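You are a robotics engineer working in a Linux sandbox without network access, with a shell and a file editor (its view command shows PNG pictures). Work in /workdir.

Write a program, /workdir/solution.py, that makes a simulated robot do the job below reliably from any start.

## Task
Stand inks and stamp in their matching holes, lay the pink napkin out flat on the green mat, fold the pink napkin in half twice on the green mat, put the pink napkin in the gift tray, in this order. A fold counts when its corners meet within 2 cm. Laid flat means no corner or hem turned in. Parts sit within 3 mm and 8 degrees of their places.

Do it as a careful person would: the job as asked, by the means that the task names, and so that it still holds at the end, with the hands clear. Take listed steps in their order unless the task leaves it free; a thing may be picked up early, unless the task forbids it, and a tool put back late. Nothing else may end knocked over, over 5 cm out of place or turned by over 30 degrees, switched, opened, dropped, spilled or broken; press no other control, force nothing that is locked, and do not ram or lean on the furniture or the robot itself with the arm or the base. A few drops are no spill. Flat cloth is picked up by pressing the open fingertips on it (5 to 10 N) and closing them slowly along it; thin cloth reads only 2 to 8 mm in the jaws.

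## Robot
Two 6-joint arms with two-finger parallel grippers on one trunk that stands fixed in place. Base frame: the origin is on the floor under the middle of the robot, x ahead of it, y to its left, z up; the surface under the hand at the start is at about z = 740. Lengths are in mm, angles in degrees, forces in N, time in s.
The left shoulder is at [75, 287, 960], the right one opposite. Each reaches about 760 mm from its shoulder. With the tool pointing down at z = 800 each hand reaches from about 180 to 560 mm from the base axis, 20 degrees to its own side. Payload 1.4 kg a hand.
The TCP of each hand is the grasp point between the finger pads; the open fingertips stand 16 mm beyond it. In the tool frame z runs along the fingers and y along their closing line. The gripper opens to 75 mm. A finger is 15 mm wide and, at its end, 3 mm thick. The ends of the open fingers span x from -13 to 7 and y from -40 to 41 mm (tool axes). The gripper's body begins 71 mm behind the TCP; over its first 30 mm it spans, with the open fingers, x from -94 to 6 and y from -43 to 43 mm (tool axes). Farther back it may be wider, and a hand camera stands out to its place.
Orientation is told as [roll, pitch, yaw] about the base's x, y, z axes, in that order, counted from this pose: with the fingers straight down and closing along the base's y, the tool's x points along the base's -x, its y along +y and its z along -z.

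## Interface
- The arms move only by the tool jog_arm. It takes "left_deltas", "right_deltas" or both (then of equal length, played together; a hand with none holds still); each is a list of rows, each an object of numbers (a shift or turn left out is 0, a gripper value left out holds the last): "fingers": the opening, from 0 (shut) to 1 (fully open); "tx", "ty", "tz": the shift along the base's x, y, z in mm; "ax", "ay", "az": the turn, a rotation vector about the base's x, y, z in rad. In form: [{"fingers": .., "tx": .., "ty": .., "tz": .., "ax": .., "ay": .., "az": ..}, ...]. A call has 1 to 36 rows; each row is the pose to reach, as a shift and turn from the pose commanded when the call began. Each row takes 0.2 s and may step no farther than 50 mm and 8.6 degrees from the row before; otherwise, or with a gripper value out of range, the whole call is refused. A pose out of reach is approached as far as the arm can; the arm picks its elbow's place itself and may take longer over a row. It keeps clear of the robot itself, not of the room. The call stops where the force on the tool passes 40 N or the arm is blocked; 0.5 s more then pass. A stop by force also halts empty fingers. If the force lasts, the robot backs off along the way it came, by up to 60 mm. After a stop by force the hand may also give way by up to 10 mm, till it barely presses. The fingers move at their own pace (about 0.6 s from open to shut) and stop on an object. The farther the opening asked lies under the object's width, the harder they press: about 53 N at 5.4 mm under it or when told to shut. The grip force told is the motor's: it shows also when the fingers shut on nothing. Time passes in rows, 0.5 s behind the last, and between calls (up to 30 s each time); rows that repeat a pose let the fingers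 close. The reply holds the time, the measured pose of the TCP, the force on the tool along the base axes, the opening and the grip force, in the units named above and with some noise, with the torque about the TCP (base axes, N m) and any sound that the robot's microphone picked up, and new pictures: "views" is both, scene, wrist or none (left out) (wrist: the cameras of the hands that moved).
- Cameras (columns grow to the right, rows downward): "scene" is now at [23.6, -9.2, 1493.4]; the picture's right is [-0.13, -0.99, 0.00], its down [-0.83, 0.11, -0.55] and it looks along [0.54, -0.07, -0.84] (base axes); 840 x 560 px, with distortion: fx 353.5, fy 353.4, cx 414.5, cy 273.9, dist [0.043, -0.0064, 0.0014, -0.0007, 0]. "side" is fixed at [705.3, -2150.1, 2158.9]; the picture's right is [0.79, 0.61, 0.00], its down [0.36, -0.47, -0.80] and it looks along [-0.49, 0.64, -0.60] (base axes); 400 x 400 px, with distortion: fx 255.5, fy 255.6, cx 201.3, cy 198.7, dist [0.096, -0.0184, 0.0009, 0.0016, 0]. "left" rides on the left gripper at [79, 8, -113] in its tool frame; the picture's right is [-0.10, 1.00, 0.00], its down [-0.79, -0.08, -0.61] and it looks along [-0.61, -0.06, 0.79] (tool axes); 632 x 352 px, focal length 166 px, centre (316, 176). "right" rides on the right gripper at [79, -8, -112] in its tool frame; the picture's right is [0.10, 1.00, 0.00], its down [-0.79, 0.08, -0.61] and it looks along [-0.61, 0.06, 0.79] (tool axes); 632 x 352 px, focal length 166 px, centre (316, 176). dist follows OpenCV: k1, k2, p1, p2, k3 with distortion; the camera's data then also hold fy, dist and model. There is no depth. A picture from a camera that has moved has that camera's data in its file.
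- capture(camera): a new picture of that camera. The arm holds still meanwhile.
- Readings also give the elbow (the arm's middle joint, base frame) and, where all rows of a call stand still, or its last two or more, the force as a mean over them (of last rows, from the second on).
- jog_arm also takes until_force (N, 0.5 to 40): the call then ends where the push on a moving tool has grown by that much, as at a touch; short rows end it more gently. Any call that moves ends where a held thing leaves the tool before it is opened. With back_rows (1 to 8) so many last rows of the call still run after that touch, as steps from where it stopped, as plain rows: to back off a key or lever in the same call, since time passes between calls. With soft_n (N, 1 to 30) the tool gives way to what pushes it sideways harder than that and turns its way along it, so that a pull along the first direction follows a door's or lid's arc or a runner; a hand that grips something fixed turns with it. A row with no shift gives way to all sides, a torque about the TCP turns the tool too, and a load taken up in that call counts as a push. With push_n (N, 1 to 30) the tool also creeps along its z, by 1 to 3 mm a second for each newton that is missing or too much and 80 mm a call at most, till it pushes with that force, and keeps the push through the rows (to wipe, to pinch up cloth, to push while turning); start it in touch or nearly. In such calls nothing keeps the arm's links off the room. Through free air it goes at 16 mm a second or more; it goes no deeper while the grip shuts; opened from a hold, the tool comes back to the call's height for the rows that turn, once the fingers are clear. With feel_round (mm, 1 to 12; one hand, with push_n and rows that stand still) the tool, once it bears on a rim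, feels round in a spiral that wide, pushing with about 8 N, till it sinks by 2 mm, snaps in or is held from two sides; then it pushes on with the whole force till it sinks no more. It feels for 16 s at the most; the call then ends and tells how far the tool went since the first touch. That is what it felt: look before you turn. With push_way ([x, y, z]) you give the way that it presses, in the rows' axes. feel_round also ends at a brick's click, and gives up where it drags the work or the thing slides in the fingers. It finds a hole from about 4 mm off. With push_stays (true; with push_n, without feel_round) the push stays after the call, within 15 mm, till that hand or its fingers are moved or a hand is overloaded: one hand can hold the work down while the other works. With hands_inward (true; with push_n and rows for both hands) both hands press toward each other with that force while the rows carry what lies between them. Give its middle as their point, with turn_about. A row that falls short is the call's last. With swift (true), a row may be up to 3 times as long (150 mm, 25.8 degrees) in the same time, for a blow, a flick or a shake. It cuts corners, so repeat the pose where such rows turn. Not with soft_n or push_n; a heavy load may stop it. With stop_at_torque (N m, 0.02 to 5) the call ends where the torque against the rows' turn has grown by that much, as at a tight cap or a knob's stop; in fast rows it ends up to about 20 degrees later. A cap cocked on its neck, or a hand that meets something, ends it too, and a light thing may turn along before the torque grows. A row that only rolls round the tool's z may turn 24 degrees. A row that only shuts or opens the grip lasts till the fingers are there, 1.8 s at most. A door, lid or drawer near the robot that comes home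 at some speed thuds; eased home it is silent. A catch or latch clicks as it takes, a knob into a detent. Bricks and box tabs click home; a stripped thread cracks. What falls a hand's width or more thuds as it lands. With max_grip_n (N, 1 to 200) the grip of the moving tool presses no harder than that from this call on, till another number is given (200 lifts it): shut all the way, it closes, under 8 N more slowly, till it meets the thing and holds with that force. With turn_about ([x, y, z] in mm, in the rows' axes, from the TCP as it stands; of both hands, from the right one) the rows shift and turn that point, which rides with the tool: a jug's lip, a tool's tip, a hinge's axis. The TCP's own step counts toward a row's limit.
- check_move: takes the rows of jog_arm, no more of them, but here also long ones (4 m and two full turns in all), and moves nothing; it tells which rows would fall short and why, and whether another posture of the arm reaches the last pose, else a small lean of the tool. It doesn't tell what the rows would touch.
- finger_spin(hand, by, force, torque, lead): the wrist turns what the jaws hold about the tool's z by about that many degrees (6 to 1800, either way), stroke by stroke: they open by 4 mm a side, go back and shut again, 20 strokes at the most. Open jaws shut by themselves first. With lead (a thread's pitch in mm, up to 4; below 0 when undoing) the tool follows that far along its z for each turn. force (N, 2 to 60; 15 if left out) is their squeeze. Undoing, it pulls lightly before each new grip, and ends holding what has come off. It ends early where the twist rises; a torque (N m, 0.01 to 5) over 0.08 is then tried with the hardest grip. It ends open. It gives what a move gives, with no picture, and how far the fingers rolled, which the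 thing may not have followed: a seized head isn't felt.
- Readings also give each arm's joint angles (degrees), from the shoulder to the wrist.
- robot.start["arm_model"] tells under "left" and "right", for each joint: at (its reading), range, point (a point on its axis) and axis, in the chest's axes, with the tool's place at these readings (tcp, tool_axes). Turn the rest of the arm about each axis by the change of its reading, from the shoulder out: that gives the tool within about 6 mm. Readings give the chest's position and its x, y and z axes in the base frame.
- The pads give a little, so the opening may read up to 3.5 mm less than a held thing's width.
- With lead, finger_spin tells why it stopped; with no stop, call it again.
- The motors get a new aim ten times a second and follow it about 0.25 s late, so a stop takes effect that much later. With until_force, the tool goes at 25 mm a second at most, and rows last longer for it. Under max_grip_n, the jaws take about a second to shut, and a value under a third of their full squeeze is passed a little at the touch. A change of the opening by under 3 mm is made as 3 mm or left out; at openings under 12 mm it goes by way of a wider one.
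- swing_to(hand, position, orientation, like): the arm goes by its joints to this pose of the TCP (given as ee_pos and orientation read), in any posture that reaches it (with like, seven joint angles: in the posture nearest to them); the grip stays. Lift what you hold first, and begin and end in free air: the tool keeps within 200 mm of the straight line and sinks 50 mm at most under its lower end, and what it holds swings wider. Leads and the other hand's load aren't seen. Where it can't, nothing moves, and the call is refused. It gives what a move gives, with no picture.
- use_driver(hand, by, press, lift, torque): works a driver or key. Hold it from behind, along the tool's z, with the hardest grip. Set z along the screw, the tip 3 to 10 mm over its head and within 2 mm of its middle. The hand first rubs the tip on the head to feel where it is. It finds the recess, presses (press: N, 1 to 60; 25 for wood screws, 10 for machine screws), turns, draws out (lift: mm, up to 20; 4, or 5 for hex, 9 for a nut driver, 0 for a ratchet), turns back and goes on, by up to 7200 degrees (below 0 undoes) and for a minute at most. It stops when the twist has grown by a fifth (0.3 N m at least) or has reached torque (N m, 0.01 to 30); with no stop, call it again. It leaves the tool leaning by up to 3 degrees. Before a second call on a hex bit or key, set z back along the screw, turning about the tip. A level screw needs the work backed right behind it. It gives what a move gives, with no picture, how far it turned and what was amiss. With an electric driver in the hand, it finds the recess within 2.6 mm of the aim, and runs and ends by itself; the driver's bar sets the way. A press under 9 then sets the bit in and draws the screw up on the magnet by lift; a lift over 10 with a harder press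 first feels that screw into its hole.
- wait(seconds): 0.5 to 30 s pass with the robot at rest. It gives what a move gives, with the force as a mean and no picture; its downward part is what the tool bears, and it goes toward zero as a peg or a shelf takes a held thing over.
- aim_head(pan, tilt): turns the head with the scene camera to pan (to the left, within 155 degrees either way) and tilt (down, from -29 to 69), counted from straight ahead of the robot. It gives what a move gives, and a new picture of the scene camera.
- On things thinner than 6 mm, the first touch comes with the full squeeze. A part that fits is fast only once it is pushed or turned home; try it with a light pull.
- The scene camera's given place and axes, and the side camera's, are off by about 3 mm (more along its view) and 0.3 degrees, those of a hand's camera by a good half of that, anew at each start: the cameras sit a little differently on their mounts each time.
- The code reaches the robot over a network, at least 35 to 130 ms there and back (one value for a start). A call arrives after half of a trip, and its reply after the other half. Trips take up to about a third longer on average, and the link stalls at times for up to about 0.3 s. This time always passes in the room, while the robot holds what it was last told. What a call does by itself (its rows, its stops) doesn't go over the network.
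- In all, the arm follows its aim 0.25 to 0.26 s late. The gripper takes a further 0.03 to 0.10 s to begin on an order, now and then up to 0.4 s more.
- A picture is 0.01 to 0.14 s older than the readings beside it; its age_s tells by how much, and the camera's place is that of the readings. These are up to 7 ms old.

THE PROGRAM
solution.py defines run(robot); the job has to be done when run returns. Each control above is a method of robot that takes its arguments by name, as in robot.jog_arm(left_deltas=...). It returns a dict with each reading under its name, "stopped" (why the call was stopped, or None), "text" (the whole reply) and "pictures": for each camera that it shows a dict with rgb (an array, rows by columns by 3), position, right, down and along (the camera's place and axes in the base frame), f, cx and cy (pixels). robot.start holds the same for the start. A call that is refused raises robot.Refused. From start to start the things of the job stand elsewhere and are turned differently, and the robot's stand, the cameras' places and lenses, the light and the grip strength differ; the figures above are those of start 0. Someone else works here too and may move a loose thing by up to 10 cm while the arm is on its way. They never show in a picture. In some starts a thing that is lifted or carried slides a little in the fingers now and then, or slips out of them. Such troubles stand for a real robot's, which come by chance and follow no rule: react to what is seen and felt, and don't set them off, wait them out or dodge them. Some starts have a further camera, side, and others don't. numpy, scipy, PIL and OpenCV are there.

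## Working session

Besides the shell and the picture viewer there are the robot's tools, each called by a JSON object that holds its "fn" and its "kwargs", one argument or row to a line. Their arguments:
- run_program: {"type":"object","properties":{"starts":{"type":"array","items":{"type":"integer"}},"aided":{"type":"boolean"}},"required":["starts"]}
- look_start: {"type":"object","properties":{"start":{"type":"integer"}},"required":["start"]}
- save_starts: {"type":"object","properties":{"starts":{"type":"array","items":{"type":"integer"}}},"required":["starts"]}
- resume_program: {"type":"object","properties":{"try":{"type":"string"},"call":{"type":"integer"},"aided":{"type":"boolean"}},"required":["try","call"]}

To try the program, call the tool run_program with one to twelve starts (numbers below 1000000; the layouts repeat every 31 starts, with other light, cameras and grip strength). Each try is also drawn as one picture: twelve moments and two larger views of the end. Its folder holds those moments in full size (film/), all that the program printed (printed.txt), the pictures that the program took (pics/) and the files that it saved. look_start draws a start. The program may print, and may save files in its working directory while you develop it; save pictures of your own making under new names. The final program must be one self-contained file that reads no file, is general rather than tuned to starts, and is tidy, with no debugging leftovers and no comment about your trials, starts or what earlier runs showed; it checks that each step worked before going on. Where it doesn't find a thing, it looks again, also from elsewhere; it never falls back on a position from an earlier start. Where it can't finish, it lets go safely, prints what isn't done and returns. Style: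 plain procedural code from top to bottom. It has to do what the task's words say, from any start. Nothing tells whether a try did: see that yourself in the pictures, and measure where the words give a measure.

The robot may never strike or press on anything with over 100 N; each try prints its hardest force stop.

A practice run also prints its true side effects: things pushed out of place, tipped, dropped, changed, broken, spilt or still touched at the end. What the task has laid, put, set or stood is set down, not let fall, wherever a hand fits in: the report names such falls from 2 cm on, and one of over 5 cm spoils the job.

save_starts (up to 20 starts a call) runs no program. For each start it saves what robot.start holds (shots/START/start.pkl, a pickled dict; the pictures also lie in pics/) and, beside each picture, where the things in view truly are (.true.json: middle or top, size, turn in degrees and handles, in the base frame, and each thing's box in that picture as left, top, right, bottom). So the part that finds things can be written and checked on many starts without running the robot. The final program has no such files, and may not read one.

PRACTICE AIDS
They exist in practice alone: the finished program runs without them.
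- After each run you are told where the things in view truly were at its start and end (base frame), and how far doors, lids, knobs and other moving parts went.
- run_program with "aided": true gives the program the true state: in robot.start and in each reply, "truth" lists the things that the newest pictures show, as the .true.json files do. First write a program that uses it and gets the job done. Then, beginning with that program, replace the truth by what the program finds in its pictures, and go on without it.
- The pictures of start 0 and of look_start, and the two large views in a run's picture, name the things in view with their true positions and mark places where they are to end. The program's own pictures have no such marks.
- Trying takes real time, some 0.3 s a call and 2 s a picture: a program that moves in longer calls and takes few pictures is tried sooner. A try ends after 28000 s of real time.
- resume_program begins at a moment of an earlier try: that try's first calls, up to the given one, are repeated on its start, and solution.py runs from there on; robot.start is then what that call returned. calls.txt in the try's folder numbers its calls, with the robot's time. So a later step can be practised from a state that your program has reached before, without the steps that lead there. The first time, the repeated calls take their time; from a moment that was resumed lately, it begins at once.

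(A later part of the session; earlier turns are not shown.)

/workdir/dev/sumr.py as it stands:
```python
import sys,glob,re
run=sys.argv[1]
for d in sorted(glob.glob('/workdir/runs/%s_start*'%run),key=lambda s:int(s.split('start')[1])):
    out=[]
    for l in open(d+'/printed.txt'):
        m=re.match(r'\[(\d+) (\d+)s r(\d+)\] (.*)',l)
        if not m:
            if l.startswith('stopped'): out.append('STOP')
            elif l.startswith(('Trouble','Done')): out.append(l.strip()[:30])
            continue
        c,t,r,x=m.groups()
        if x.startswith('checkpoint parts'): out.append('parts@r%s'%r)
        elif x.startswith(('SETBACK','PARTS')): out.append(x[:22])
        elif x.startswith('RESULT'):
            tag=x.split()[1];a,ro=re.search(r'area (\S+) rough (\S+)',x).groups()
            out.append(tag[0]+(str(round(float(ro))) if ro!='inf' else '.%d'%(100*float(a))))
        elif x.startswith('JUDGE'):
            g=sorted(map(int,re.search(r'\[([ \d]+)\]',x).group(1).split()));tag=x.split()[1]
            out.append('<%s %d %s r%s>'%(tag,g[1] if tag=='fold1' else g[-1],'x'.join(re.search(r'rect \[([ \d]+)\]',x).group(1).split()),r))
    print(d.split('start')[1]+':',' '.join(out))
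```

```bash
cd /workdir; cat dev/p4_cloth.py
```

```text
# ---------------------------------------------------------------- seeing the napkin

NAPKIN = 312.0
CLOTH_Z = 744.0
SHUT_HAND = hand_points(10)


def resampled(line, spacing=2.0):
    closed = np.vstack([line, line[:1]])
    run = np.r_[0, np.cumsum(np.linalg.norm(np.diff(closed, axis=0), axis=1))]
    return np.stack([np.interp(np.arange(0, run[-1], spacing), run, closed[:, k]) for k in (0, 1)], 1)


def napkin_outline(pic, mat, z=CLOTH_Z):
    """The napkin's outline at a height, anticlockwise with a point every 2 mm, or None."""
    low = mat[:2] + [-300, -640]
    cells = low + 2.0 * np.moveaxis(np.indices((350, 600)), 0, -1)
    pixels = project(pic, np.dstack([cells, np.full(cells.shape[:2], z)]))
    mask = ((sample(likeness(pic, 'pink'), pixels) > 0.5) & in_picture(pic, pixels)).astype(np.uint8)
    mask = cv2.morphologyEx(cv2.morphologyEx(mask, cv2.MORPH_CLOSE, square(3)), cv2.MORPH_OPEN, square(3))
    line = max(cv2.findContours(mask, cv2.RETR_EXTERNAL, cv2.CHAIN_APPROX_NONE)[0], key=cv2.contourArea, default=None)
    if line is None or cv2.contourArea(line) < 1000:
        return None
    line = low + 2.0 * line[:, 0, ::-1]
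    line = resampled(gaussian_filter1d(line, 1.5, axis=0, mode='wrap')[::1 if area(line) > 0 else -1])
    outward = unit(np.roll(line, -2, 0) - np.roll(line, 2, 0))[:, ::-1] * [1, -1]
    offsets = np.arange(-7, 7.1, 1.0)
    scans = line[:, None] + outward[:, None] * offsets[:, None]
    colours = sample(smooth(pic, 0.7) / pic['white'], project(pic, np.dstack([scans, np.full(scans.shape[:2], z)])))
    pinkness = colours @ [1, -2, 1]
    fall = pinkness[:, :-4] - pinkness[:, 4:]
    weights = np.maximum(fall - 0.6 * fall.max(1, keepdims=True), 0) + 1e-9
    shifts = gaussian_filter1d(weights @ offsets[2:-2] / weights.sum(1), 1.5, mode='wrap')
    return resampled(line + outward * shifts[:, None])


def area(line):
    return cv2.contourArea(np.float32(line), True)


def depth_in(line, points):
    """How far points lie inside an outline."""
    line = np.float32(line[::2])
    return np.array([cv2.pointPolygonTest(line, (float(x), float(y)), True) for x, y in points[:, :2]])


def corner_at(line, index):
    """The corner near a point of the outline: its tip, its angle, its two edges' ways and how far they run straight."""
    line = np.roll(line, -index, 0)
    ways, middles, runs = [], [], []
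    for edge in (line, line[::-1]):
        middle = edge[4:22].mean(0)
        way = np.linalg.svd(edge[4:22] - middle)[2][0]
        way *= np.sign(way @ (middle - line[0]))
        run = 22
        while run < min(170, len(edge) // 2):
            chord = unit(edge[run] - edge[4])
            if np.abs((edge[4:run] - edge[4]) @ [chord[1], -chord[0]]).max() > 4:
                break
            run += 1
        ways, middles, runs = ways + [way], middles + [middle], runs + [2.0 * run]
    angle = (heading(ways[1]) - heading(ways[0])) % 360
    tip = line[0]
    if 50 < angle < 130:
        tip = middles[0] + ways[0] * np.linalg.solve(np.c_[ways[0], -ways[1]], middles[1] - middles[0])[0]
    return {'tip': tip, 'angle': angle, 'ways': ways, 'runs': runs, 'blunt': np.linalg.norm(line - tip, axis=1).min(),
            'index': index}


def corners_of(line):
    """All corners that stick out of the outline."""
    ahead, behind = unit(np.roll(line, -12, 0) - line), unit(line - np.roll(line, 12, 0))
    turn = np.degrees(np.arctan2(behind[:, 0] * ahead[:, 1] - behind[:, 1] * ahead[:, 0], (ahead * behind).sum(1)))
    peaks = np.flatnonzero((turn == maximum_filter1d(turn, 21, mode='wrap')) & (turn > min(35, turn.max() - 1)))
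    return [corner_at(line, index) for index in peaks]


def doubt(corner):
    """How unlike a flat corner of the napkin a corner of its outline is."""
    return abs(corner['angle'] - 90) + 3 * max(corner['blunt'] - 3, 0) + sum(max(90 - run, 0) for run in corner['runs']) / 4


def edge_doubt(line, first, second):
    """How unlike an edge of the napkin the outline is from one of its corners to another."""
    stretch = np.roll(line, -first['index'], 0)[:(second['index'] - first['index']) % len(line)]
    chord, surplus = second['tip'] - first['tip'], 2.0 * len(stretch) - 305
    bulge = np.ptp((stretch - first['tip']) @ unit([chord[1], -chord[0]]))
    return (doubt(first) + doubt(second) + bulge) / 2 + max(surplus, -0.3 * surplus) + max(np.linalg.norm(chord) - 315, 0)


def four_corners(line):
    """Where the four straight sides that fit an outline meet, anticlockwise from the far right."""
    box = cv2.boxPoints(cv2.minAreaRect(np.float32(line))).astype(float)
    box = box[np.argsort([(heading(corner - box.mean(0)) + 90) % 360 for corner in box])]
    sides = []
    for start, end in zip(box, np.roll(box, -1, 0)):
        along, inward = to_frame(np.r_[start, np.radians(heading(end - start))], line).T
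        size, breadth = np.linalg.norm(end - start), inward.max()
        near = line[(np.abs(along - size / 2) < 0.38 * size) & (inward < breadth / 4)]
        sides.append(cv2.fitLine(np.float32(near if len(near) > 5 else [start, end]), cv2.DIST_HUBER, 2, 0.01, 0.01).reshape(2, 2))
    return np.array([b + v * np.linalg.solve(np.c_[u, -v], b - a)[1] for (u, a), (v, b) in zip(np.roll(sides, 1, 0), sides)])


def frame_of(corners):
    ahead = unit(corners[0] + corners[1] - corners[2] - corners[3])
    left = unit(corners[1] + corners[2] - corners[0] - corners[3])
    return np.r_[corners.mean(0), np.radians(heading(ahead + [left[1], -left[0]]))]


def roughness(line):
    """By how many mm the worst corner, hem or side of an outline falls short of the flat napkin's."""
    corners = four_corners(line)
    dent = depth_in(resampled(corners), line).max()
    blunt = np.linalg.norm(line[:, None] - corners, axis=2).min(0).max()
    notch = depth_in(resampled(cv2.convexHull(np.float32(line))[:, 0]), line).max()
    short = NAPKIN - np.linalg.norm(corners - np.roll(corners, 1, 0), axis=1).min()
    return max(dent, 0.7 * blunt, notch, 0.7 * short, NAPKIN - area(line) / NAPKIN)


def look_at_napkin(S, sides=tuple(SIDES), z=CLOTH_Z):
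    """Takes these hands out of the way and gives the napkin's outline."""
    withdraw(S, sides)
    pic = head_picture(S)
    line = napkin_outline(pic, S['mat'], z)
    keep(S, dict(pic, line=line), S.get('tag', ''))  #DEV
    naplog(S.get('tag', ''))  #DEV
    if line is None:
        raise Trouble('the napkin is not in view')
    return line


# ---------------------------------------------------------------- handling the napkin

def stance(S, side, xy, yaw, opening):
    """The cost and the lean with which a hand that faces yaw can press its fingertips on the table at a point."""
    points, best = hand_points(opening), (np.inf, None)
    for lean in sorted(range(-15, 55, 3), key=lambda lean: abs(lean - 4)):
        cost = abs(lean - 4) / 3
        if cost < best[0]:
            low, high = (tips_at(at(xy, MAT_Z + z), tool(yaw, lean)) for z in (-14, 60))
            spare = min(margin(S, side, *low), margin(S, side, *high))
            if spare > 3:
                gap = min(room(S, side, low, points), room(S, side, high, points))
                best = min(best, (cost + 0.6 * max(12 - spare, 0) + max(8 - gap, 0) + 20 * max(-gap, 0), lean),
                           key=lambda entry: entry[0])
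    return best


def bite_near(S, side, line, target, yaw=None, opening=34.0, inset=13.0):
    """The best (cost, point, yaw, lean) for pinching near a target with both fingertips on the napkin."""
    yaw = heading(target - arm_base(side)) if yaw is None else yaw
    spots = target + grid(np.arange(-57, 58, 3), np.arange(-57, 58, 3))
    spots = spots[depth_in(line, spots) > inset]
    best = (np.inf, None, None, None)
    for turn in sorted(range(-90, 91, 15), key=abs):
        if abs(turn) / 10 < best[0]:
            half = toward(yaw + turn + 90) * opening / 2
            good = spots[np.minimum(depth_in(line, spots + half), depth_in(line, spots - half)) > inset]
            if len(good):
                spot = good[np.linalg.norm(good - target, axis=1).argmin()]
                effort, lean = stance(S, side, spot, yaw + turn, opening)
                cost = effort + abs(turn) / 10 + max(np.linalg.norm(spot - target) - 36, 0) / 2
                best = min(best, (cost, spot, yaw + turn, lean), key=lambda entry: entry[0])
    return best


def crowding(S, poses):
    gap = apart(S, poses)
    return max(15 - gap, 0) / 2 + 5 * max(3 - gap, 0)


def abreast(first, second):
    """The frame that has these points on its y axis, the first one to the left, and half their distance."""
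    return np.r_[(first + second) / 2, np.radians(wrap(heading(first - second) - 90))], np.linalg.norm(first - second) / 2


def pressing(S, side, pose, force):
    """The pose to aim at so that the fingertips press straight down with a force where this pose puts them."""
    q = joints_for(S, side, *pose)
    heights = [p[2] + TIP * R[2, 2] for p, R in (forward(side, q + change) for change in 1e-3 * np.eye(7, 6))]
    return true_pose(side, S['model'][side], q - force * (np.array(heights[:6]) - heights[6]) / STIFFNESS)


def over(bites, height):
    """The poses that have the fingertips at a height over the mat at each (point, yaw, lean[, roll])."""
    return {side: tips_at(at(xy, MAT_Z + height), tool(*angles)) for side, (xy, *angles) in bites.items()}


def come_down(S, bites, opening, height=10.0):
    """Brings the open fingertips to just above the cloth, two hands from their own sides.  False if they did not get there."""
    for side, (p, R) in over(bites, 70).items():
        if np.linalg.norm(p - S['aim'][side][0]) > 70:
            near = len(bites) == 2 and apart(S, over(bites, 70)) < 90
            if not travel(S, side, (p + near * np.array([-25, 80 * SIDES[side], 0]), R), fingers={side: opening}):
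                return False
    way = {side: [over(bites, z)[side] for z in (55, 35)] for side in bites}
    if not (move(S, way, hold=1, fingers=dict.fromkeys(bites, opening)) and move(S, over(bites, height), step=15, hold=1)):
        return False
    settle(S, bites, 2, 3)
    return True


def press(S, bites, force):
    return move(S, {side: [pose, pressing(S, side, pose, force)] for side, pose in over(bites, 0).items()}, step=10, hold=2)


def press_at(S, bites, force):
    """Presses the open fingertips on the cloth, and sets them down anew where they have come to stand amiss."""
    aims = dict(bites)
    for count in range(4):
        while not press(S, aims, force) and force > 12:
            force *= 0.85
        misses = {side: tips(S, side) - xy for side, (xy, *_) in bites.items()}
        amiss = [side for side in bites if (np.abs(to_frame(np.r_[0, 0, np.radians(bites[side][1])], misses[side])) > [4.5, 2.2]).any()]
        S['misses'] = (S['misses'] if count else []) + [[to_frame(np.r_[0, 0, np.radians(bites[side][1])], misses[side]).round().astype(int).tolist() for side in bites]]  #DEV
        if not amiss or count == 3:
            return
        move(S, over(aims, 9), step=10, hold=1)
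        aims.update({side: (aims[side][0] - 0.7 * misses[side], *aims[side][1:]) for side in amiss})
        move(S, over(aims, 9), hold=1)


def pinch_once(S, bites, opening, force):
    if not come_down(S, bites, opening):
        return
    press_at(S, bites, force)
    for _ in range(10):
        rows = round(max(width(S, side) for side in bites) / 5) + 1
        steps = {side: np.linspace(width(S, side), 0, rows + 1)[1:] for side in bites}
        if grip(S, {side: np.where(step < 4, 0, step) for side, step in steps.items()}, rows=rows):
            break
        press(S, bites, force)
    move(S, {side: [pose, over(bites, 28)[side]] for side, pose in over(bites, 4).items()}, step=12, hold=1)
    say('pinch', opening, force, [(side[0], np.r_[tuple(b)].round().astype(int).tolist()) for side, b in bites.items()], S['misses'], [width(S, side) for side in bites])  #DEV


def pinch(S, bites, opening, force, middle=None):
    """Presses the open fingertips on the cloth at each (point, yaw, lean), shuts them and lifts a little.

    A hand that comes up empty tries again wider and harder, and a little nearer to the middle if that is given.
    """
    pinch_once(S, bites, opening, force)
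    again = {side: (xy if middle is None else xy + 9 * unit(middle - xy), *angles)
             for side, (xy, *angles) in bites.items() if not holds_cloth(S, side)}
    if again:
        pinch_once(S, again, min(opening + 10, 74), force + 4)
    return all(holds_cloth(S, side) for side in bites)


def holds_cloth(S, side):
    return 0.9 < width(S, side) < 22


def tips(S, side):
    p, R = hand(S, side)
    return (p + TIP * R[:, 2])[:2]


def aloft(S, side, xy, z, yaw=None):
    """The pose with the fingertips at a point, or as near to it as the arm reaches."""
    xy = np.array(xy[:2], float)
    while not (found := reaching(S, side, at(xy, z), yaw, np.interp(xy[0], (270, 310), (-8, 2)), 6)):
        xy -= 5 * unit(xy - arm_base(side) - 450 * unit(xy - arm_base(side)))
    return tips_at(at(xy, z), tool(*found))


def frames_round(S, turns):
    return grid(np.arange(230, 720, 5), S['mat'][1] + np.arange(-420, 150, 5), np.radians(turns))


def in_frames(frames, points):
    """The same points laid out in each of many frames."""
    c, s = np.cos(frames[:, 2:]), np.sin(frames[:, 2:])
    u, v = np.array(points, float).T
    return np.dstack([frames[:, :1] + c * u - s * v, frames[:, 1:2] + s * u + c * v])


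def oblong(back, front, half):
    return np.array([(back, -half), (front, -half), (front, half), (back, half)], float)


def frame_costs(S, frames, footprint, reaches, on_mat=0.0, extra=0.0):
    """For each frame, how badly a footprint keeps clear of the tray and these (side, point, limit) are in reach."""
    covered = in_frames(frames, resampled(np.array(footprint, float), 25))
    gaps = off_tray(S, covered)
    cost = extra + 2 * np.maximum(S['mat'][:2] + [-205, -420] - covered, 0).max((1, 2))
    cost += on_mat * np.maximum(np.abs(to_frame(S['mat'], in_frames(frames, footprint))) - MAT_SIZE / 2 + 25, 0).max(1).sum(1)
    cost += 0.3 * np.maximum(25 - gaps.min(1), 0) ** 2 + 40 * (gaps < 1).sum(1)
    for side, point, limit in reaches:
        point = in_frames(frames, [point])[:, 0]
        far = np.linalg.norm(point - arm_base(side), axis=1)
        cost += np.maximum(far - limit, 0) ** 2 / 100 + np.maximum(260 - far, 0) + np.maximum(265 - point[:, 0], 0)
    return cost


def best_frame(S, frames, *wishes):
    return frames[frame_costs(S, frames, *wishes).argmin()]


def lift(S, goals, length):
    """Takes the hands that hold the napkin up to these poses; two hands turn about their middle."""
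    def spread_of(poses):
        spots = np.array([p + TIP * R[:, 2] for p, R in poses])[:, :2]
        return spots.mean(0), spots - spots.mean(0)

    starts = [S['aim'][side] for side in goals]
    least = min(np.linalg.norm(spread_of(poses)[1][0]) for poses in (starts, goals.values()))
< truncated lines 310-317 >
... paths.items()}, step=32, hold=1)


def lay(S, frame, length, holds, slack=0.0):
    """Lifts the held napkin clear and lays it down so that it trails from the frame's origin along its x.

    holds gives each hand's (y in the frame, yaw).  Two hands part by up to slack more, till the napkin is taut.
    """
    def point(side, ahead):
        return from_frame(frame, [ahead, holds[side][0] + np.sign(holds[side][0]) * wider], 0)[:2]

    def stage(ahead, z):
        return {side: aloft(S, side, point(side, ahead), z, yaw) for side, (_, yaw) in holds.items()}

    top, run, wider = MAT_Z + length + 12, length + 90, 0.0
    while run > length and not all(point(side, run)[0] > max(250, S['mat'][0] - 200)
                                   and reaching(S, side, at(point(side, run), top), yaw, 2, 6)
                                   for side, (_, yaw) in holds.items()):
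        run -= 5
    middle = 0.55 * run
    if not lift(S, stage(middle, top + 20), length):
        return False
    settle(S, holds, 4, 1)
    for _ in range(int(slack / 8)):
        wider += 8
        move(S, stage(middle, top + 20), hold=1)
        settle(S, holds, 4, 1)
        lack = abs(holds['left'][0]) + wider - abreast(tips(S, 'left'), tips(S, 'right'))[1]
        if lack > 7:
            wider -= lack + 5
            break
    move(S, stage(run, top), step=26, hold=3)
    naplog('up run %d wider %d' % (run, wider))  #DEV
    late = 0.6 * (run - length)
    stages = [stage(late + (run - late) * share, MAT_Z + 24 + (top - MAT_Z - 24) * share) for share in (0.8, 0.6, 0.4, 0.2, 0)]
    return (move(S, {side: [poses[side] for poses in stages + [stage(0, MAT_Z + 16)]] for side in holds}, step=26, hold=1)
            and all(holds_cloth(S, side) for side in holds))


def release(S, sides=tuple(SIDES), opening=40.0, height=6.0):
    """Lets go of the napkin on the table.  What still hangs from a hand is first brought down over the mat."""
    def heights(z):
        return {side: (at(S['aim'][side][0], z - TIP * S['aim'][side][1][2, 2]), S['aim'][side][1]) for side in sides}

    empty = [side for side in sides if width(S, side) > 22]
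    withdraw(S, empty)
    sides = [side for side in sides if side not in empty]
    if any(hand(S, side)[0][2] > MAT_Z + 75 for side in sides):
        spots = {side: S['mat'][:2] + [-30, -80 + 100 * SIDES[side] * (len(sides) - 1)] for side in sides}
        move(S, {side: [aloft(S, side, spot, z) for z in (max(S['aim'][side][0][2], 900), 800)] for side, spot in spots.items()}, step=28)
    if sides:
        move(S, heights(MAT_Z + height), step=14, hold=1)
        grip(S, dict.fromkeys(sides, opening))
        move(S, heights(MAT_Z + 70), step=22)


# ---------------------------------------------------------------- laying the napkin out flat

def flat_place(S, way):
    """The frame for the flat napkin, toward the mat's far (1) or near (-1) edge."""
    frames = grid([S['mat'][0] + 24 * way], S['mat'][1] + np.arange(-130, 60, 4), np.radians([-6, -3, 0, 3, 6]))
    return best_frame(S, frames, oblong(-157, 157, 157), [(side, (0, 135 * sign), 450) for side, sign in SIDES.items()],
                      4.0, 200 * np.abs(frames[:, 2]))


def lay_out(S, way, half, twists, slack):
    """Lays the napkin from both hands on the mat, trailing away from the robot (way 1) or toward it, and lets go."""
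    place = flat_place(S, -way)
    origin = from_frame(place, [way * (14 - NAPKIN / 2), 0], 0)
    frame = np.r_[np.clip(origin[0], 270, 660), origin[1], place[2] + np.radians(90 - 90 * way)]
    holds = {side: (sign * way * half, np.degrees(place[2]) + twists[side]) for side, sign in SIDES.items()}
    say('lay out', way, frame, round(half), twists, slack)  #DEV
    if lay(S, frame, NAPKIN - 14, holds, slack):
        S['let go at'] = [tips(S, side) for side in SIDES]
        half = abreast(*S['let go at'])[1]

        def poses(out, z, force=0):
            spots = {side: from_frame(frame, [0, sign * way * (half + out)], 0) for side, sign in SIDES.items()}
            return {side: pressing(S, side, aloft(S, side, spots[side], MAT_Z + z, holds[side][1]), force) for side in SIDES}

        move(S, poses(-4, 0, 2), step=8, hold=1)
        move(S, poses(20, 0, 2), step=4.4, fingers=dict.fromkeys(SIDES, np.linspace(0, 38, 7)[1:]), hold=2)
        move(S, poses(20, 60), step=20)


def trail_from_corner(S, line, loose):
    """Lays the napkin along its diagonal from a corner in the right hand.  Gives the outline, or None."""
    options = [(doubt(corner) / 2, corner['tip']) for corner in corners_of(line)] + [(-30, tip) for tip in loose]
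    for count in range(2):
        bites = [(cost + 15 * S['dice'].random(), bite_near(S, 'right', line, target))
                 for cost, target in sorted(options, key=lambda option: option[0])[:5]]
        cost, (effort, *bite) = min(bites, key=lambda entry: entry[0] + entry[1][0])
        frame = best_frame(S, frames_round(S, np.arange(40, 101, 10)), [(0, 0), (260, -130), (430, 0), (260, 150)],
                           [('right', (0, 0), 350), ('right', (490, 0), 590), ('left', (270, -60), 500)])
        if not (effort < np.inf and pinch(S, {'right': bite}, 34, 6, line.mean(0)) and lay(S, frame, 400, {'right': (0, None)})):
            return None
        S['tag'] = 'kite'  #DEV
        line = look_at_napkin(S, ['left'])
        far = np.linalg.norm(line - tips(S, 'right'), axis=1)
        say('kite', frame, far.max())  #DEV
        if far.max() > 330 or count:
            return line
        release(S)
        options = [(0, line[far.argmax()])]


def open_out(S, line, loose):
    """Trails the napkin from one corner, takes what looks like the next one in the left hand, and lays it from both."""
    line = trail_from_corner(S, line, loose)
    if line is None or not holds_cloth(S, 'right'):
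        return
    held, options = tips(S, 'right'), []
    axis = np.r_[held, np.radians(heading(line[np.linalg.norm(line - held, axis=1).argmax()] - held))]
    for corner in corners_of(line):
        ahead, aside = to_frame(axis, line[corner['index']])
        if ahead > 100 and abs(aside) > 25:
            cost, *bite = bite_near(S, 'left', line, corner['tip'])
            if cost < np.inf:
                cost += max(crowding(S, {'left': over({'left': bite}, z)['left'], 'right': S['aim']['right']}) for z in (0, 70))
                cost += abs(np.hypot(ahead, aside) - 285) / 2 + doubt(corner) / 4 - min(abs(aside), 100) / 4
                options.append((cost, bite))
            say('shoulder', line[corner['index']], round(ahead), round(aside), round(corner['angle']), round(min(cost, 999)))  #DEV
    cost, bite = min(options, key=lambda option: option[0], default=(np.inf, None))
    if cost < 100 and pinch(S, {'left': bite}, 34, 6, line.mean(0)):
        half = np.clip(abreast(tips(S, 'left'), held)[1] - 10, 95, 125)
        lay_out(S, -1, half, dict.fromkeys(SIDES, 0), 70)


def edge_bites(S, line, most):
    """Bites for both hands at the two corners that are likeliest to be neighbours, or None if that costs too much."""
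    pairs, best = [], (most, None)
    for first, second in itertools.permutations(corners_of(line), 2):
        ends = [first['tip'], second['tip']]
        if np.linalg.norm(ends[0] - ends[1]) > 225:
            again = all(any(np.linalg.norm(end - spot) < 80 for spot in S['let go at']) for end in ends)
            pairs.append((edge_doubt(line, first, second) + 22 * again + 8 * S['dice'].random(), ends))
    for cost, ends in sorted(pairs, key=lambda pair: pair[0]):
        for corners in (ends, ends[::-1]):
            yaw = np.degrees(abreast(*corners)[0][2])
            if abs(yaw) < 105 and cost + abs(yaw) / 8 < best[0]:
                found = {side: bite_near(S, side, line, corner, yaw) for side, corner in zip(SIDES, corners)}
                total = cost + abs(yaw) / 8 + found['left'][0] + found['right'][0]
                if total < best[0]:
                    bites = {side: found[side][1:] for side in SIDES}
                    best = min(best, (total + max(crowding(S, over(bites, z)) for z in (0, 70)), bites), key=lambda entry: entry[0])
    say('edge', round(best[0]), [round(pair[0]) for pair in sorted(pairs, key=lambda pair: pair[0])[:4]], best[1] and [(int(np.linalg.norm(corners_true(S) - b[0], axis=1).argmin()), round(np.linalg.norm(corners_true(S) - b[0], axis=1).min())) for b in best[1].values()])  #DEV
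    return best[1]


def spread(S, line, opened, way=1):
    """Takes the napkin by two corners and lays it out on the mat, turned over if way is -1.  False if none are found."""
    bites = edge_bites(S, line, 200 if opened else 95)
    if bites and pinch(S, bites, 34, 8, line.mean(0)):
        start, half = abreast(tips(S, 'left'), tips(S, 'right'))
        twists = {side: wrap(bites[side][1] - np.degrees(start[2])) for side in SIDES}
        taut = opened and half > 115
        lay_out(S, way * np.sign(to_frame(start, line.mean(0))[0]), half if taut else max(half - 8, 95), twists, 0 if taut else 50)
    return bool(bites)


def lift_off(S):
    poses = {side: hand(S, side) for side in SIDES}
    move(S, {side: [(p + UP * 3, R), (p + UP * 50, R)] for side, (p, R) in poses.items()}, step=18)


def pull_smooth(S, line):
    """Presses on the two leading corners and slides the napkin along the mat, which draws it smooth."""
    corners = four_corners(line)
    now = frame_of(corners)
    way = 1 if now[0] < S['mat'][0] else -1
    goal = flat_place(S, way)
    bites, ends = {}, {}
    for side, sign in SIDES.items():
        spot = to_frame(now, corners[{(1, -1): 0, (1, 1): 1, (-1, 1): 2, (-1, -1): 3}[way, sign]]) - [way * 30, sign * 38]
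        start, end = from_frame(now, spot, 0)[:2], from_frame(goal, spot + [0, sign * 8], 0)[:2]
        options = []
        for yaw in -sign * np.array([0, 25, 50, 75]):
            (cost, lean), (later, leaned) = stance(S, side, start, yaw, 24), stance(S, side, end, yaw, 24)
            options.append((cost + later + abs(yaw) / 10, yaw, lean, leaned))
        cost, yaw, lean, leaned = min(options, key=lambda option: option[0])
        if cost > 100:
            return False
        bites[side], ends[side] = (start, yaw, lean), (end, yaw, leaned)
    say('pull', way, now, goal, bites)  #DEV
    if come_down(S, bites, 24) and press(S, bites, 4):
        move(S, {side: pressing(S, side, pose, 4) for side, pose in over(ends, 0).items()}, step=8, hold=2)
        say('pulled', [np.r_[tips(S, side) - ends[side][0], S['reply'][side + '_force'][2]] for side in SIDES])  #DEV
    lift_off(S)
    return True


def turned_in(S, line):
    """The start and end of a stroke that turns out the corner or hem where the outline falls shortest of a square."""
    def errors(frame):
        outside = np.abs(to_frame(frame, line[::3])).max(1) - NAPKIN / 2 - 2
        return np.r_[softened(outside, 3), 0.5 * np.maximum(outside - 3, 0)]

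    guess = frame_of(four_corners(line)) + np.r_[S['dice'].normal(0, 8, 2), 0]
    frame = least_squares(errors, guess, x_scale=[1, 1, 0.01]).x
    rim = from_frame(frame, resampled(oblong(-158, 158, 158), 4), 0)[:, :2]
    target = rim[depth_in(line, rim).argmin()]
    gap = target - line[np.linalg.norm(line - target, axis=1).argmin()]
    way = unit(unit(gap) + unit(target - frame[:2]))
    return target - way * (2 * np.linalg.norm(gap) + 12), target + way * 25


def stroke(S, line):
    """Holds the napkin down with one hand while the shut fingers of the other stroke out what is turned in on top."""
    start, end = turned_in(S, line)
    way, best = heading(end - start), (80,)
    behind = start - np.outer(np.arange(110, 400, 30), toward(way))
    for side, other in (('left', 'right'), ('right', 'left')):
        slants = [(way + turn, lean, -np.sign(turn) * tilt) for turn, lean, tilt in grid([-90, 90], range(-12, 49, 6), range(-10, 31, 10))]
        slants = [(sum(strain(S, side, tips_at(at(xy, MAT_Z), tool(*slant)), SHUT_HAND) for xy in (start, end))
                   + slant[2] * np.sign(slant[0] - way) / 3 + abs(slant[1]) / 4, slant) for slant in slants]
        for spot in behind[depth_in(line, behind) > 20]:
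            yaw = heading(spot - arm_base(other))
            effort, lean = stance(S, other, spot, yaw, 10)
            effort += np.linalg.norm(spot - start) / 30
            for cost, slant in sorted(slants)[:12]:
                if cost + effort < best[0]:
                    bites = {side: (start, *slant), other: (spot, yaw, lean)}
                    cost += effort + 2 * max(crowding(S, over(bites, z)) for z in (0, 70))
                    best = min(best, (cost, side, other, bites), key=lambda entry: entry[0])
    say('stroke', start, end, best, 'depth', depth_in(line, corners_true(S)).round())  #DEV
    if len(best) > 1:
        _, side, other, bites = best
        first, last = [pressing(S, side, tips_at(at(xy, MAT_Z + 2), tool(*bites[side][1:])), 2) for xy in (start, end)]
        if come_down(S, bites, 0) and press(S, {other: bites[other]}, 10) and move(S, {side: first}, step=8, hold=2):
            move(S, {side: last}, step=8, hold=2)
        lift_off(S)


def lay_flat(S, loose=()):
    """Works on the napkin till it lies flat on the mat.  Gives its outline and the plan for the first fold.

    loose lists places where the napkin's own corners are known to lie.
    """
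    done = []
    for count in range(70):
        line = look_at_napkin(S)
        fill = area(line) / NAPKIN ** 2
        rough = roughness(line) if fill > 0.8 else np.inf
        pulls = len(list(itertools.takewhile('pull'.__eq__, done[::-1])))
        say('RESULT', S.get('tag'), flat_errors(S), 'area %.3f rough %.1f' % (fill, rough), 'depth', depth_in(line, corners_true(S)).round())  #DEV
        if rough < min(6.5 + pulls + count / 20, 9.5) + max(count - 30, 0) / 5 and off_rim(S['mat'], line).max() < 0:
            plan = plan_first_fold(S, line)
            if plan[0] < 200 + 10 * count:
                return line, plan
        smoothable = rough < 11 and pulls < 3 or rough < 26 and done[-1:] in (['spread'], ['hang'])
        if smoothable and np.linalg.norm(line.mean(0) - flat_place(S, 0)[:2]) < 90 and pull_smooth(S, line):
            done.append('pull')
        elif fill > 0.8 and done.count('spread') > 1 and done[-1] != 'stroke' and done.count('stroke') < 8:
            if done.count('stroke') > 2 * done.count('flip') + 1:
                spread(S, line, True, -1)
                done.append('flip')
            else:
                stroke(S, line)
                done.append('stroke')
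                S['let go at'] = []
        elif fill > 0.45 and done.count('hang') < 3 and done.count('spread') < 10 and spread(S, line, fill > 0.8):
            done.append('spread' if fill > 0.8 else 'hang')
        else:
            open_out(S, line, loose)
            done, loose = [], ()
        S['tag'] = (done or ['open'])[-1]  #DEV
        release(S)
    raise Trouble('the napkin does not come to lie flat')
```

```bash
cd /workdir; cat dev/p5_fold.py dev/p7_main.py; cat dev/exp53.py dev/explib.py dev/harness.py
```

```text
# ---------------------------------------------------------------- folding the napkin

# The way of the fingertips in laying the hanging napkin down for each fold, as (distance still to go, height, trail).
FIRST_DESCENT = ((215, 162, 0), (135, 122, 20), (45, 26, 40), (0, 14, 40))
SECOND_DESCENT = ((215, 150, 20), (120, 104, 36), (45, 26, 48), (0, 14, 48))


def carrying(S, side, frame, hold, ahead, height, trail):
    """The best (cost, pose) for a hand in a frame, with its fingers trailing along x by about trail degrees.

    hold is the hand's (y in the frame, yaw in the frame, lean).
    """
    aside, turn, lean = hold
    point, yaw, best = from_frame(frame, [ahead, aside], MAT_Z + height), np.degrees(frame[2]) + turn, (np.inf, None)
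    for roll in sorted(range(-48, 49, 4), key=lambda roll: abs(roll - trail)):
        if abs(roll - trail) / 5 < best[0]:
            pose = tips_at(point, tool(yaw, lean, -np.sign(turn) * roll))
            cost = min(strain(S, side, pose, SHUT_HAND), 300 - margin(S, side, *pose)) + abs(roll - trail) / 5
            best = min(best, (cost, pose), key=lambda entry: entry[0])
    return best


def plan_fold(S, start, choices, opening, frames, costs, descent):
    """The cheapest (cost, frame, holds) for pinching in the start frame and laying down in one of these frames.

    choices lists the (cost, holds) to choose from.
    """
    points, options, best = hand_points(opening), [], (np.inf, None, None)
    for cost, holds in choices:
        poses = [{side: tips_at(from_frame(start, [0, aside], MAT_Z + z), tool(np.degrees(start[2]) + turn, lean))
                  for side, (aside, turn, lean) in holds.items()} for z in (-6, 50)]
        options.append((cost + sum(max(strain(S, side, pair[side], points) for pair in poses) for side in SIDES)
                        + crowding(S, poses[0]), holds))
    for effort, holds in sorted(options, key=lambda option: option[0])[:6]:
        for cost, frame in zip(costs + effort, frames):
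            for stage in descent[::3]:
                if cost < best[0]:
                    found = {side: carrying(S, side, frame, hold, *stage) for side, hold in holds.items()}
                    cost += found['left'][0] + found['right'][0] + crowding(S, {side: found[side][1] for side in SIDES})
            best = min(best, (cost, frame, holds), key=lambda entry: entry[0])
    return best


def likeliest(S, frames, footprint, extra, count=24):
    """Those of these frames, and their costs, in which a footprint lies best on the mat and clear of the tray."""
    costs = frame_costs(S, frames, footprint, [], 1.0, extra)
    return frames[np.argsort(costs)[:count]], np.sort(costs)[:count]


def plan_first_fold(S, line):
    """The (cost, frame, holds, start frame) for lifting the flat napkin by its left and right edge, and laying it aslant."""
    corners = four_corners(line)
    start, half = abreast((corners[1] + corners[2]) / 2, (corners[0] + corners[3]) / 2)
    frames = grid(S['mat'][0] + np.arange(-155, 51, 15), S['mat'][1] + np.arange(-75, 181, 15), np.radians([-40, -45, -50]))
    far = np.linalg.norm(in_frames(frames, [(60, 0)])[:, 0] - arm_base('right'), axis=1)
    frames, costs = likeliest(S, frames, oblong(12, 108, 126), np.abs(frames[:, 1] - 60) / 15 + 3 * np.maximum(far - 505, 0), 90)
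    choices = [((left + right) / 3, {'left': (half - 20, -80, left), 'right': (20 - half, 90, right)})
               for left, right in grid(range(1, 20, 6), range(1, 20, 6))]
    return *plan_fold(S, start, choices, 44, frames, costs, FIRST_DESCENT), start


def plan_second_fold(S, line):
    """The same for lifting the doubled napkin by its long edges, and laying it toward the robot."""
    corners = four_corners(line)
    first = np.linalg.norm(corners - np.roll(corners, 1, 0), axis=1).argmax()
    middles = ((corners + np.roll(corners, 1, 0)) / 2)[[first, first - 2]]
    start, half = abreast(*sorted(middles, key=lambda middle: -middle[1]))
    frames = grid(np.arange(340, 461, 20), S['mat'][1] + np.arange(-120, 121, 20), np.radians([-20, -10, 0, 10]))
    frames, costs = likeliest(S, frames, oblong(-30, 130, 78), np.abs(frames - [380, -30, -0.35]) @ [0.1, 0.1, 15], 40)
    choices = [((left + right) / 4 + (90 - turn) / 3, {'left': (half - 20, -90, left), 'right': (20 - half, turn, right)})
               for left, right, turn in grid(range(16, 41, 4), range(4, 33, 4), (90, 84, 78))]
    return *plan_fold(S, start, choices, 70, frames, costs, SECOND_DESCENT), start


def napkin_end(pic, spot, yaw, way):
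    """How far the napkin reaches to the left (way 1) or right (-1) of a hand at a spot, in that hand's picture."""
    reach = np.arange(80, 186)
    points = from_frame(np.r_[spot, np.radians(yaw)], grid(range(-8, 9, 4), way * reach), CLOTH_Z + 1)
    pinkness = (sample(smooth(pic, 0.7) / pic['white'], project(pic, points)) @ [1, -2, 1]).reshape(-1, len(reach)).mean(0)
    fall = pinkness[:-4] - pinkness[4:]
    weights = np.maximum(fall - 0.6 * fall.max(), 0) + 1e-9
    return weights @ reach[2:-2] / weights.sum()


def centred(S, bites, opening):
    """The bites, moved to just midway between the napkin's ends as each hand's own camera sees them."""
    result = dict(bites)
    if come_down(S, bites, opening, 20):
        for side, (spot, yaw, lean) in bites.items():
            pic = hand_picture(S, side)
            left, right = napkin_end(pic, spot, yaw, 1), napkin_end(pic, spot, yaw, -1)
            keep(S, pic, 'centre'); say('centred', side, round(left, 1), round(right, 1))  #DEV
            if abs(left + right - NAPKIN - 6) < 22 and abs(left - right) < 20:
                result[side] = spot + toward(yaw + 90) * (left - right) / 2, yaw, lean
    return result


def fold(S, plan, opening, force, descent, widen):
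    """Pinches the napkin at both ends of its middle line, lifts it so that it hangs doubled, and lays it down."""
    _, frame, holds, start = plan
    bites = {side: (from_frame(start, [0, aside], 0)[:2], np.degrees(start[2]) + turn, lean) for side, (aside, turn, lean) in holds.items()}
    def log(t, f): say(t, to_frame(f, corners(S)).T.round().astype(int).tolist(), (nap()[:, 2] - 742).astype(int), [width(S, side) for side in SIDES])  #DEV
    say('fold', round(plan[0]), start * [1, 1, 57.3], frame * [1, 1, 57.3], {s: np.round(h).tolist() for s, h in holds.items()}); log('before', start); S['last'] = frame  #DEV
    if not pinch(S, centred(S, bites, opening), opening, force):
        return
    log('pinched', start)  #DEV
    holds = {side: (aside + np.sign(aside) * widen, turn, lean) for side, (aside, turn, lean) in holds.items()}

    def sweep(stages, **options):
        paths = {side: [carrying(S, side, where, hold, *stage)[1] for where, stage in stages] for side, hold in holds.items()}
        return move(S, paths, **options) and all(holds_cloth(S, side) for side in SIDES)

    ahead, height, trail = descent[0]
    top = np.r_[from_frame(frame, [ahead, 0], 0)[:2], frame[2]]
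    way = [(start + (top - start) * share, (0, height + 8 * (1 - share), trail * share)) for share in np.linspace(0, 1, 5)]
    if not (sweep([(start, (0, height / 2, 0)), way[0]], step=24) and sweep(way[1:], step=26, turn=5, hold=3)):
        return
    settle(S, SIDES, 4, 1)
    log('hanging', frame); keep(S, head_picture(S), 'hang')  #DEV
    if sweep([(frame, np.add(a, np.subtract(b, a) * share)) for a, b in zip(descent, descent[1:]) for share in (0.5, 1)], step=26, hold=2):
        log('laid', frame)  #DEV
        S['let go at'] = [tips(S, side) for side in SIDES]
        grip(S, dict.fromkeys(SIDES, 22))
        sweep([(frame, (-opening / 2 - 4, 16, descent[-1][2]))], step=10)


def misfit(line, length, breadth):
    """By how many mm an outline differs from an oblong of this size."""
    sides = sorted(cv2.minAreaRect(np.float32(line))[1])
    return max(abs(sides[0] - breadth), abs(sides[1] - length), abs(area(line) - length * breadth) / length)


def look_at_fold(S):
    release(S, opening=26, height=14)
    line = look_at_napkin(S, z=CLOTH_Z + 2)
    judged(S, line); checkpoint(S, '%s_%d' % (S['tag'], DEV['calls']))  #DEV
    return line


def fold_twice(S):
    """Lays the napkin flat and folds it twice, beginning anew if a fold turns out badly.  Gives the packet's outline."""
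    loose = []
    for _ in range(8):
        line, plan = lay_flat(S, loose)
        checkpoint(S, 'flat%d' % DEV['calls']); S['tag'] = 'fold1'  #DEV
        fold(S, plan, 44, 7, FIRST_DESCENT, 6)
        line, loose = look_at_fold(S), []
        if misfit(line, 316, 158) < 14: closeups(S, line)  #DEV
        for _ in range(2):
            if misfit(line, 316, 158) < 14 and (plan := plan_second_fold(S, line))[0] < 300:
                S['tag'] = 'fold2'  #DEV
                fold(S, plan, 70, 10, SECOND_DESCENT, 2)
                line = look_at_fold(S)
                loose = [from_frame(plan[1], [135, -75], 0)[:2]] if misfit(line, 158, 156) < 30 else []
        if loose: closeups(S, line)  #DEV
        if gaps().max() > 21: continue  #DEV
        if loose and misfit(line, 158, 156) < 16:
            return line
    raise Trouble('the folds do not come out neatly')


# ---------------------------------------------------------------- the job

def pack_napkin(S, undone):
    """Folds the napkin and puts it in the tray, and carries the tray back to where it stood."""
    for _ in range(3):
        make_room(S)
        line = fold_twice(S)
        checkpoint(S, 'twice%d' % DEV['calls'])  #DEV
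        undone[:] = STEPS[3:]
        if put_in_tray(S, line):
            checkpoint(S, 'in')  #DEV
            break
        undone[:] = STEPS[1:]
        take_out(S)
    else:
        raise Trouble('the napkin does not come to lie neatly in the tray')
    undone[:] = STEPS[4:]
    if not move_tray(S, S['tray home'], 16, loaded=True):
        raise Trouble('the tray cannot be carried back')
    S['tag'] = 'home'  #DEV
    line = look_at_napkin(S, z=CLOTH_Z + 4)
    judged(S, line)  #DEV
    undone[:] = [] if lies_in_tray(S, line) else STEPS[3:4]


STEPS = ['standing the inks and the stamp in their holes', 'laying the napkin flat', 'folding it twice',
         'putting it in the tray', 'leaving the tray in its place']


def run(robot):
    robot = Wrap(robot)  #DEV
    S = begin(robot)
    undone = list(STEPS)
    try:
        get_ready(S)
        checkpoint(S, 'ready')  #DEV
        stand_parts(S)
        checkpoint(S, 'parts')  #DEV
        undone.pop(0)
        pack_napkin(S, undone)
    except (Trouble, robot.Refused) as trouble:
        print('Trouble:', trouble)
        release(S, [side for side in SIDES if 'mat' in S and holds_cloth(S, side)])
    except Exception: print(traceback.format_exc())  #DEV
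    withdraw(S)
    print('Not done: ' + '; '.join(undone) if undone else 'Done.')
    print(' \n' * 1100)  #DEV
_set_down=set_down
def set_down(S,side,colour,held,foot,yaw):
    if 'drop' not in DEV:
        DEV['rng']=np.random.default_rng(int(abs(S['robot'].start['left_ee_pos'][0])*10));DEV['drop']=int(DEV['rng'].integers(0,9))
    DEV['drop']-=1
    if DEV['drop']!=-1: return _set_down(S,side,colour,held,foot,yaw)
    carry_part(S,side,colour,held,foot+UP*16,yaw);p,R=S['aim'][side];T=rot(np.radians(38)*at(toward(DEV['rng'].uniform(0,360)),0))
    if min(margin(S,side,p,T@R),room(S,side,(p,T@R),hand_points(60),colour))<3: T=T.T
    if min(margin(S,side,p,T@R),room(S,side,(p,T@R),hand_points(60),colour))>3: move(S,{side:(p,T@R)},hold=1)
    say('DROPPED',colour);let_go(S,side,70)
_pack=pack_napkin
def pack_napkin(S,undone):
    _pack(S,undone);say('FINISHED',undone)
    while time.time()-DEV['T0']<2400:
        take_out(S);_pack(S,undone);say('FINISHED',undone)
def corners(S): return nap()[:,:2]+S['mat'][:2]-DEV['truth'].get('green mat_top',{'top':S['mat']})['top'][:2]

import traceback
def flat_errors(S):
    C=nap()[:,:2];return np.array([np.linalg.norm(C[k]-C[k-1]) for k in range(4)]+[np.linalg.norm(C[0]-C[2]),np.linalg.norm(C[1]-C[3])]).astype(int)
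def gaps():
    C=nap();return np.array([np.linalg.norm(C[a]-C[b]) for a,b in ((0,1),(2,3),(1,2),(3,0),(0,2),(1,3))]).astype(int)
def shown(S,tag):
    S['tag']=tag;line=look_at_napkin(S);C=four_corners(line)
    say('RESULT',tag,gaps(),np.linalg.norm(C-np.roll(C,1,0),axis=1).astype(int),np.array(cv2.minAreaRect(np.float32(line))[1]).astype(int),int(area(line)**.5),S.get('F'));return line
def judged(S,line):
    C=four_corners(line);fr=S.get('last',np.zeros(3))
    say('JUDGE',S['tag'],gaps(),'rect',np.array(sorted(cv2.minAreaRect(np.float32(line))[1])).astype(int),'area',int(area(line)**.5),'sides',np.linalg.norm(C-np.roll(C,1,0),axis=1).astype(int),to_frame(fr,corners(S)).T.round().astype(int).tolist(),(nap()[:,2]-742).astype(int))
corners_true = corners
_stand_parts=stand_parts
def stand_parts(S):
    try: _stand_parts(S)
    except Trouble as t: say('PARTS FAILED',t); S['heap']=[]; withdraw(S)
def ask(S,paths):
    rows={}
    for side,poses in paths.items():
        p0,R0=forward(side,S['command'][side]);rows[side+'_deltas']=[]
        for pose in poses:
            p,R=forward(side,joints_for(S,side,*pose))
            rows[side+'_deltas'].append(dict(zip(('tx','ty','tz','ax','ay','az'),map(float,np.r_[p-p0,rotvec(R@R0.T)]))))
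    DEV['calls']+=1
    return S['robot'].r.check_move(**rows)['text']
def revive(robot,call):
    S=restore(robot);DEV['calls']=call
    for side in SIDES: start_afresh(S,side)
    look_for_tray(S);return S
def state(S,tag):
    S['tag']=tag;line=look_at_napkin(S)
    say('STATE',tag,'area %.3f rough %.1f'%(area(line)/312**2,roughness(line)),'depth',depth_in(line,corners(S)).round(),'z',(nap()[:,2]-742).round());return line
def closeup(S,side,xy,yaw=None):
    travel(S,side,aloft(S,side,xy,MAT_Z+25,yaw),hold=1,fingers={side:60});keep(S,hand_picture(S,side),'close')
def closeups(S,line):
    try:
        C=corners(S);c=line.mean(0);spots=[C.mean(0)] if np.ptp(C,axis=0).max()<120 else [C[C[:,1].argmin()],C[C[:,1].argmax()]]
        for xy in spots:
            side='right' if len(spots)==1 or xy[1]<c[1] else 'left'
            for lean in (0,28)[:3-len(spots)]:
                p=at(xy+8*unit(c-xy),MAT_Z+32);f=reaching(S,side,p,heading(c-xy),lean,5)
                if f and room(S,side,tips_at(p,tool(*f)),hand_points(75))>5:
                    travel(S,side,tips_at(p,tool(*f)),hold=2,fingers={side:75});keep(S,hand_picture(S,side),'close')
            withdraw(S,[side])
    except TimeoutError: raise
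    except Exception: print(traceback.format_exc())

# ---- development harness
import pickle, base64, zlib, time
np.set_printoptions(precision=1, suppress=True, linewidth=200)
DEV = {'calls': 0, 'truth': {}, 'n': 0, 'T0': time.time()}
class Wrap:
    def __init__(self, robot):
        self.r = robot; self.start = robot.start; self.Refused = robot.Refused; self.note(robot.start)
    def note(self, rep):
        for t in rep.get('truth', []) or []:
            DEV['truth'][t['name'] + ('_top' if 'top' in t else '')] = t
        if 't' in rep: DEV['t'] = rep['t']
    def __getattr__(self, name):
        def call(**k):
            if time.time() - DEV['T0'] > DEV.get('limit', 3300): DEV['limit'] = 1e9; raise TimeoutError('dev limit')
            DEV['calls'] += 1
            rep = getattr(self.r, name)(**k); self.note(rep)
            odd = [l for l in rep['text'].split('\n') if not l.startswith(('t:', 'left_', 'right_', 'chest', 'head pan', 'left joints allow', 'right joints allow', 'taken', 'hardest', 'stops so far', 'stopped'))]
            if odd: print('NOTE', DEV['calls'], odd)
            return rep
        return call
def nap():
    t = DEV['truth'].get('pink napkin'); return np.array(t['own_corners']) if t else np.zeros((4, 3))
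def say(*a):
    print('[%d %.0fs r%.0f]' % (DEV['calls'], DEV.get('t', 0), time.time() - DEV['T0']), *a)
def naplog(tag):
    t = DEV['truth'].get('pink napkin')
    if t: say(tag, 'open', t['lies_open'], 'top', t['top_z'], np.array(t['own_corners']).astype(int).tolist(), {k: v for k, v in t.items() if k not in ('name', 'centre', 'corners', 'top_z', 'own_corners', 'lies_open', 'box')} or '')
def keep(S, pic, tag=''):
    DEV['n'] += 1
    pickle.dump((pic, dict(DEV['truth']), {s: hand(S, s) for s in SIDES}, {s: width(S, s) for s in SIDES}, S.get('mat')), open('p%03d_%s_%s.pkl' % (DEV['calls'], pic.get('side', 'head'), tag), 'wb'))
    return pic
def checkpoint(S, tag):
    d = {k: v for k, v in S.items() if k not in ('robot', 'reply')}
    pickle.dump((d, DEV['calls'], DEV['truth']), open('ck_%s.pkl' % tag, 'wb')); say('checkpoint', tag)
def restore(robot):
    d, DEV['calls'], DEV['truth'] = pickle.loads(zlib.decompress(base64.b64decode(RESUME)))
    robot = Wrap(robot)
    S = dict({'astray': set(), 'let go at': []}, **d, robot=robot, reply=robot.start)
    if 't' not in robot.start:
        S['reply'] = robot.wait(seconds=0.5)
    return S
RESUME = None
def leads(S): return {s: np.degrees(S['command'][s] - joints_read(S, s)).round(1).tolist() for s in SIDES}
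NAMES = dict(blue='blue ink bottle', red='red ink bottle', yellow='yellow ink bottle', green='green ink bottle', brown='snowflake stamp')
def truth_error(S, colour, foot):
    T = DEV['truth']
    if NAMES[colour] not in T: return None
    return foot[:2] - T[NAMES[colour]]['centre'][:2] - S['mat'][:2] + T['green mat_top']['top'][:2], T[NAMES[colour]]['tilt']
def truth_hole(colour):
    T = DEV['truth']
    if NAMES[colour] not in T: return None
    t, b = T['gift tray'], T[NAMES[colour]]
    return b['centre'][:2] - from_frame(np.r_[t['centre'][:2], np.radians(t['yaw'])], HOLES[colour], 0)[:2], b['foot_top_z'][0], b['tilt']
```

```bash
cd /workdir; sed -i "s/out.append(tag\[0\]+/out.append({'spread':'s','stroke':'K','flip':'F','pull':'p','open':'o','hang':'h'}.get(tag,tag[:2])+/" dev/sumr.py; python3 dev/sumr.py 082
```

```text
0: SETBACK yellow SETBACK yellow SETBACK brown parts@r545 No.25 o.34 STOP o.60 STOP h38 s37 s10 p8 p6 <fold1 16 161x320 r1656> <fold2 18 159x162 r1867> <tray 21 158x165 r2000> <home 22 161x167 r2040> ho.36 o.27 o38 s25 p19 s28 K37 s24 p23 K21 Done.
1: SETBACK brown parts@r466 No.27 o.67 STOP STOP h7 p5 <fold1 7 156x321 r1086> fo.50 h6 <fold1 15 160x324 r1305> STOP <fold2 52 155x179 r1474> fo.23 o.49 STOP STOP h38 s8 p8 p7 STOP <fold1 40 160x332 r2404> fo.51 h7 p5 <fold1 40 158x334 r2691> fo.51 STOP h9 p6 <fold1 28 158x318 r2972> STOP <fold2 25 152x173 r3163> fo.22
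3: SETBACK yellow parts@r483 No.24 o.22 o.79 h8 p4 STOP <fold1 7 159x320 r1258> <fold2 29 160x165 r1484> fo.26 o67 STOP STOP s11 STOP p12 s8 p6 <fold1 34 163x331 r2241> fo.52 h8 p7 <fold1 32 161x333 r2591> fo.52 h.49 h9 p9 p8 <fold1 27 159x329 r3036> <fold2 24 157x167 r3241> fo.26
5: parts@r427 No.33 o.65 h11 p6 <fold1 22 159x319 r1029> STOP <fold2 37 159x170 r1224> fo.25 o.49 h13 p10 p8 STOP <fold1 21 158x324 r1790> <fold2 27 159x163 r1960> fo.25 STOP STOP o.29 o54 STOP STOP s14 p11 s13 p7 <fold1 42 159x334 r3205> fo.50 STOP
6: SETBACK brown STOP SETBACK brown PARTS FAILED not in th parts@r555 No.32 o.20 STOP o.78 h12 p10 p9 p10 STOP s15 p6 <fold1 29 159x330 r1866> fo.50 h6 <fold1 79 161x326 r2208> STOP <fold2 116 139x162 r2501> fo.16 o.44 STOP STOP STOP STOP STOP
7: parts@r439 No.27 o.67 STOP STOP STOP h27 STOP STOP STOP s13 p11 p11 p12 STOP s15 p13 K26 s31 K62 s27 F44 K39 STOP s18 p12 K32 s11 p9 p8 STOP <fold1 38 168x329 r2360> STOP <fold2 46 166x171 r2545> fo.27 o.42 STOP o.72 h20 p24 s11 p11 STOP STOP STOP STOP
10: parts@r442 No.30 o.66 STOP h29 s25 p25 STOP s33 K34 STOP STOP STOP s29 K25 STOP s13 p11 F.78 STOP STOP h7 p8 p6 <fold1 15 161x319 r2286> STOP STOP <fold2 83 179x199 r2544> fo.29 STOP o.67 STOP STOP h48 STOP STOP s17
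11: parts@r435 No.27 o.57 STOP h10 p12 STOP s8 p6 <fold1 24 161x323 r1370> <fold2 59 175x186 r1572> fo.27 o70 STOP STOP s12 p12 STOP STOP s15 p10 p8 STOP <fold1 17 160x317 r2555> <fold2 45 163x176 r2755> fo.27 o.50 STOP
13: parts@r463 No.29 o60 s9 p7 <fold1 8 159x322 r1063> STOP STOP <fold2 16 160x162 r1287> <tray 19 159x163 r1390> <tray 23 158x168 r1479> <home 24 162x170 r1538> ho.36 STOP o.31 o.47 o.64 STOP h60 STOP s30 STOP s38 STOP K.77 h38 K42 STOP s37 STOP Done.
15: SETBACK yellow SETBACK yellow parts@r521 No.27 o.31 o.49 h12 p8 p6 <fold1 10 158x321 r1485> STOP <fold2 19 162x170 r1699> <tray 20 161x171 r1794> <tray 19 161x171 r1837> <tray 21 163x171 r1926> <home 22 159x170 r1981> ho.28 o.21 STOP o.53 h17 p8 STOP <fold1 19 157x325 r3171> STOP STOP STOP STOP Done.
16: parts@r443 No.28 o.23 o.76 STOP o.75 STOP h36 s10 p10 p10 p9 <fold1 30 170x327 r1857> <fold2 42 168x168 r2059> fo.26 STOP o.51 h14 p14 STOP STOP STOP s14 p14 s14 p13 K18 s12
17: parts@r469 No.22 o.20 o34 STOP STOP s.20 o.27 STOP o60 s8 p5 <fold1 11 159x318 r2014> <fold2 23 155x162 r2227> fo.24 o.27 STOP STOP o.58 STOP STOP h16 p9
```

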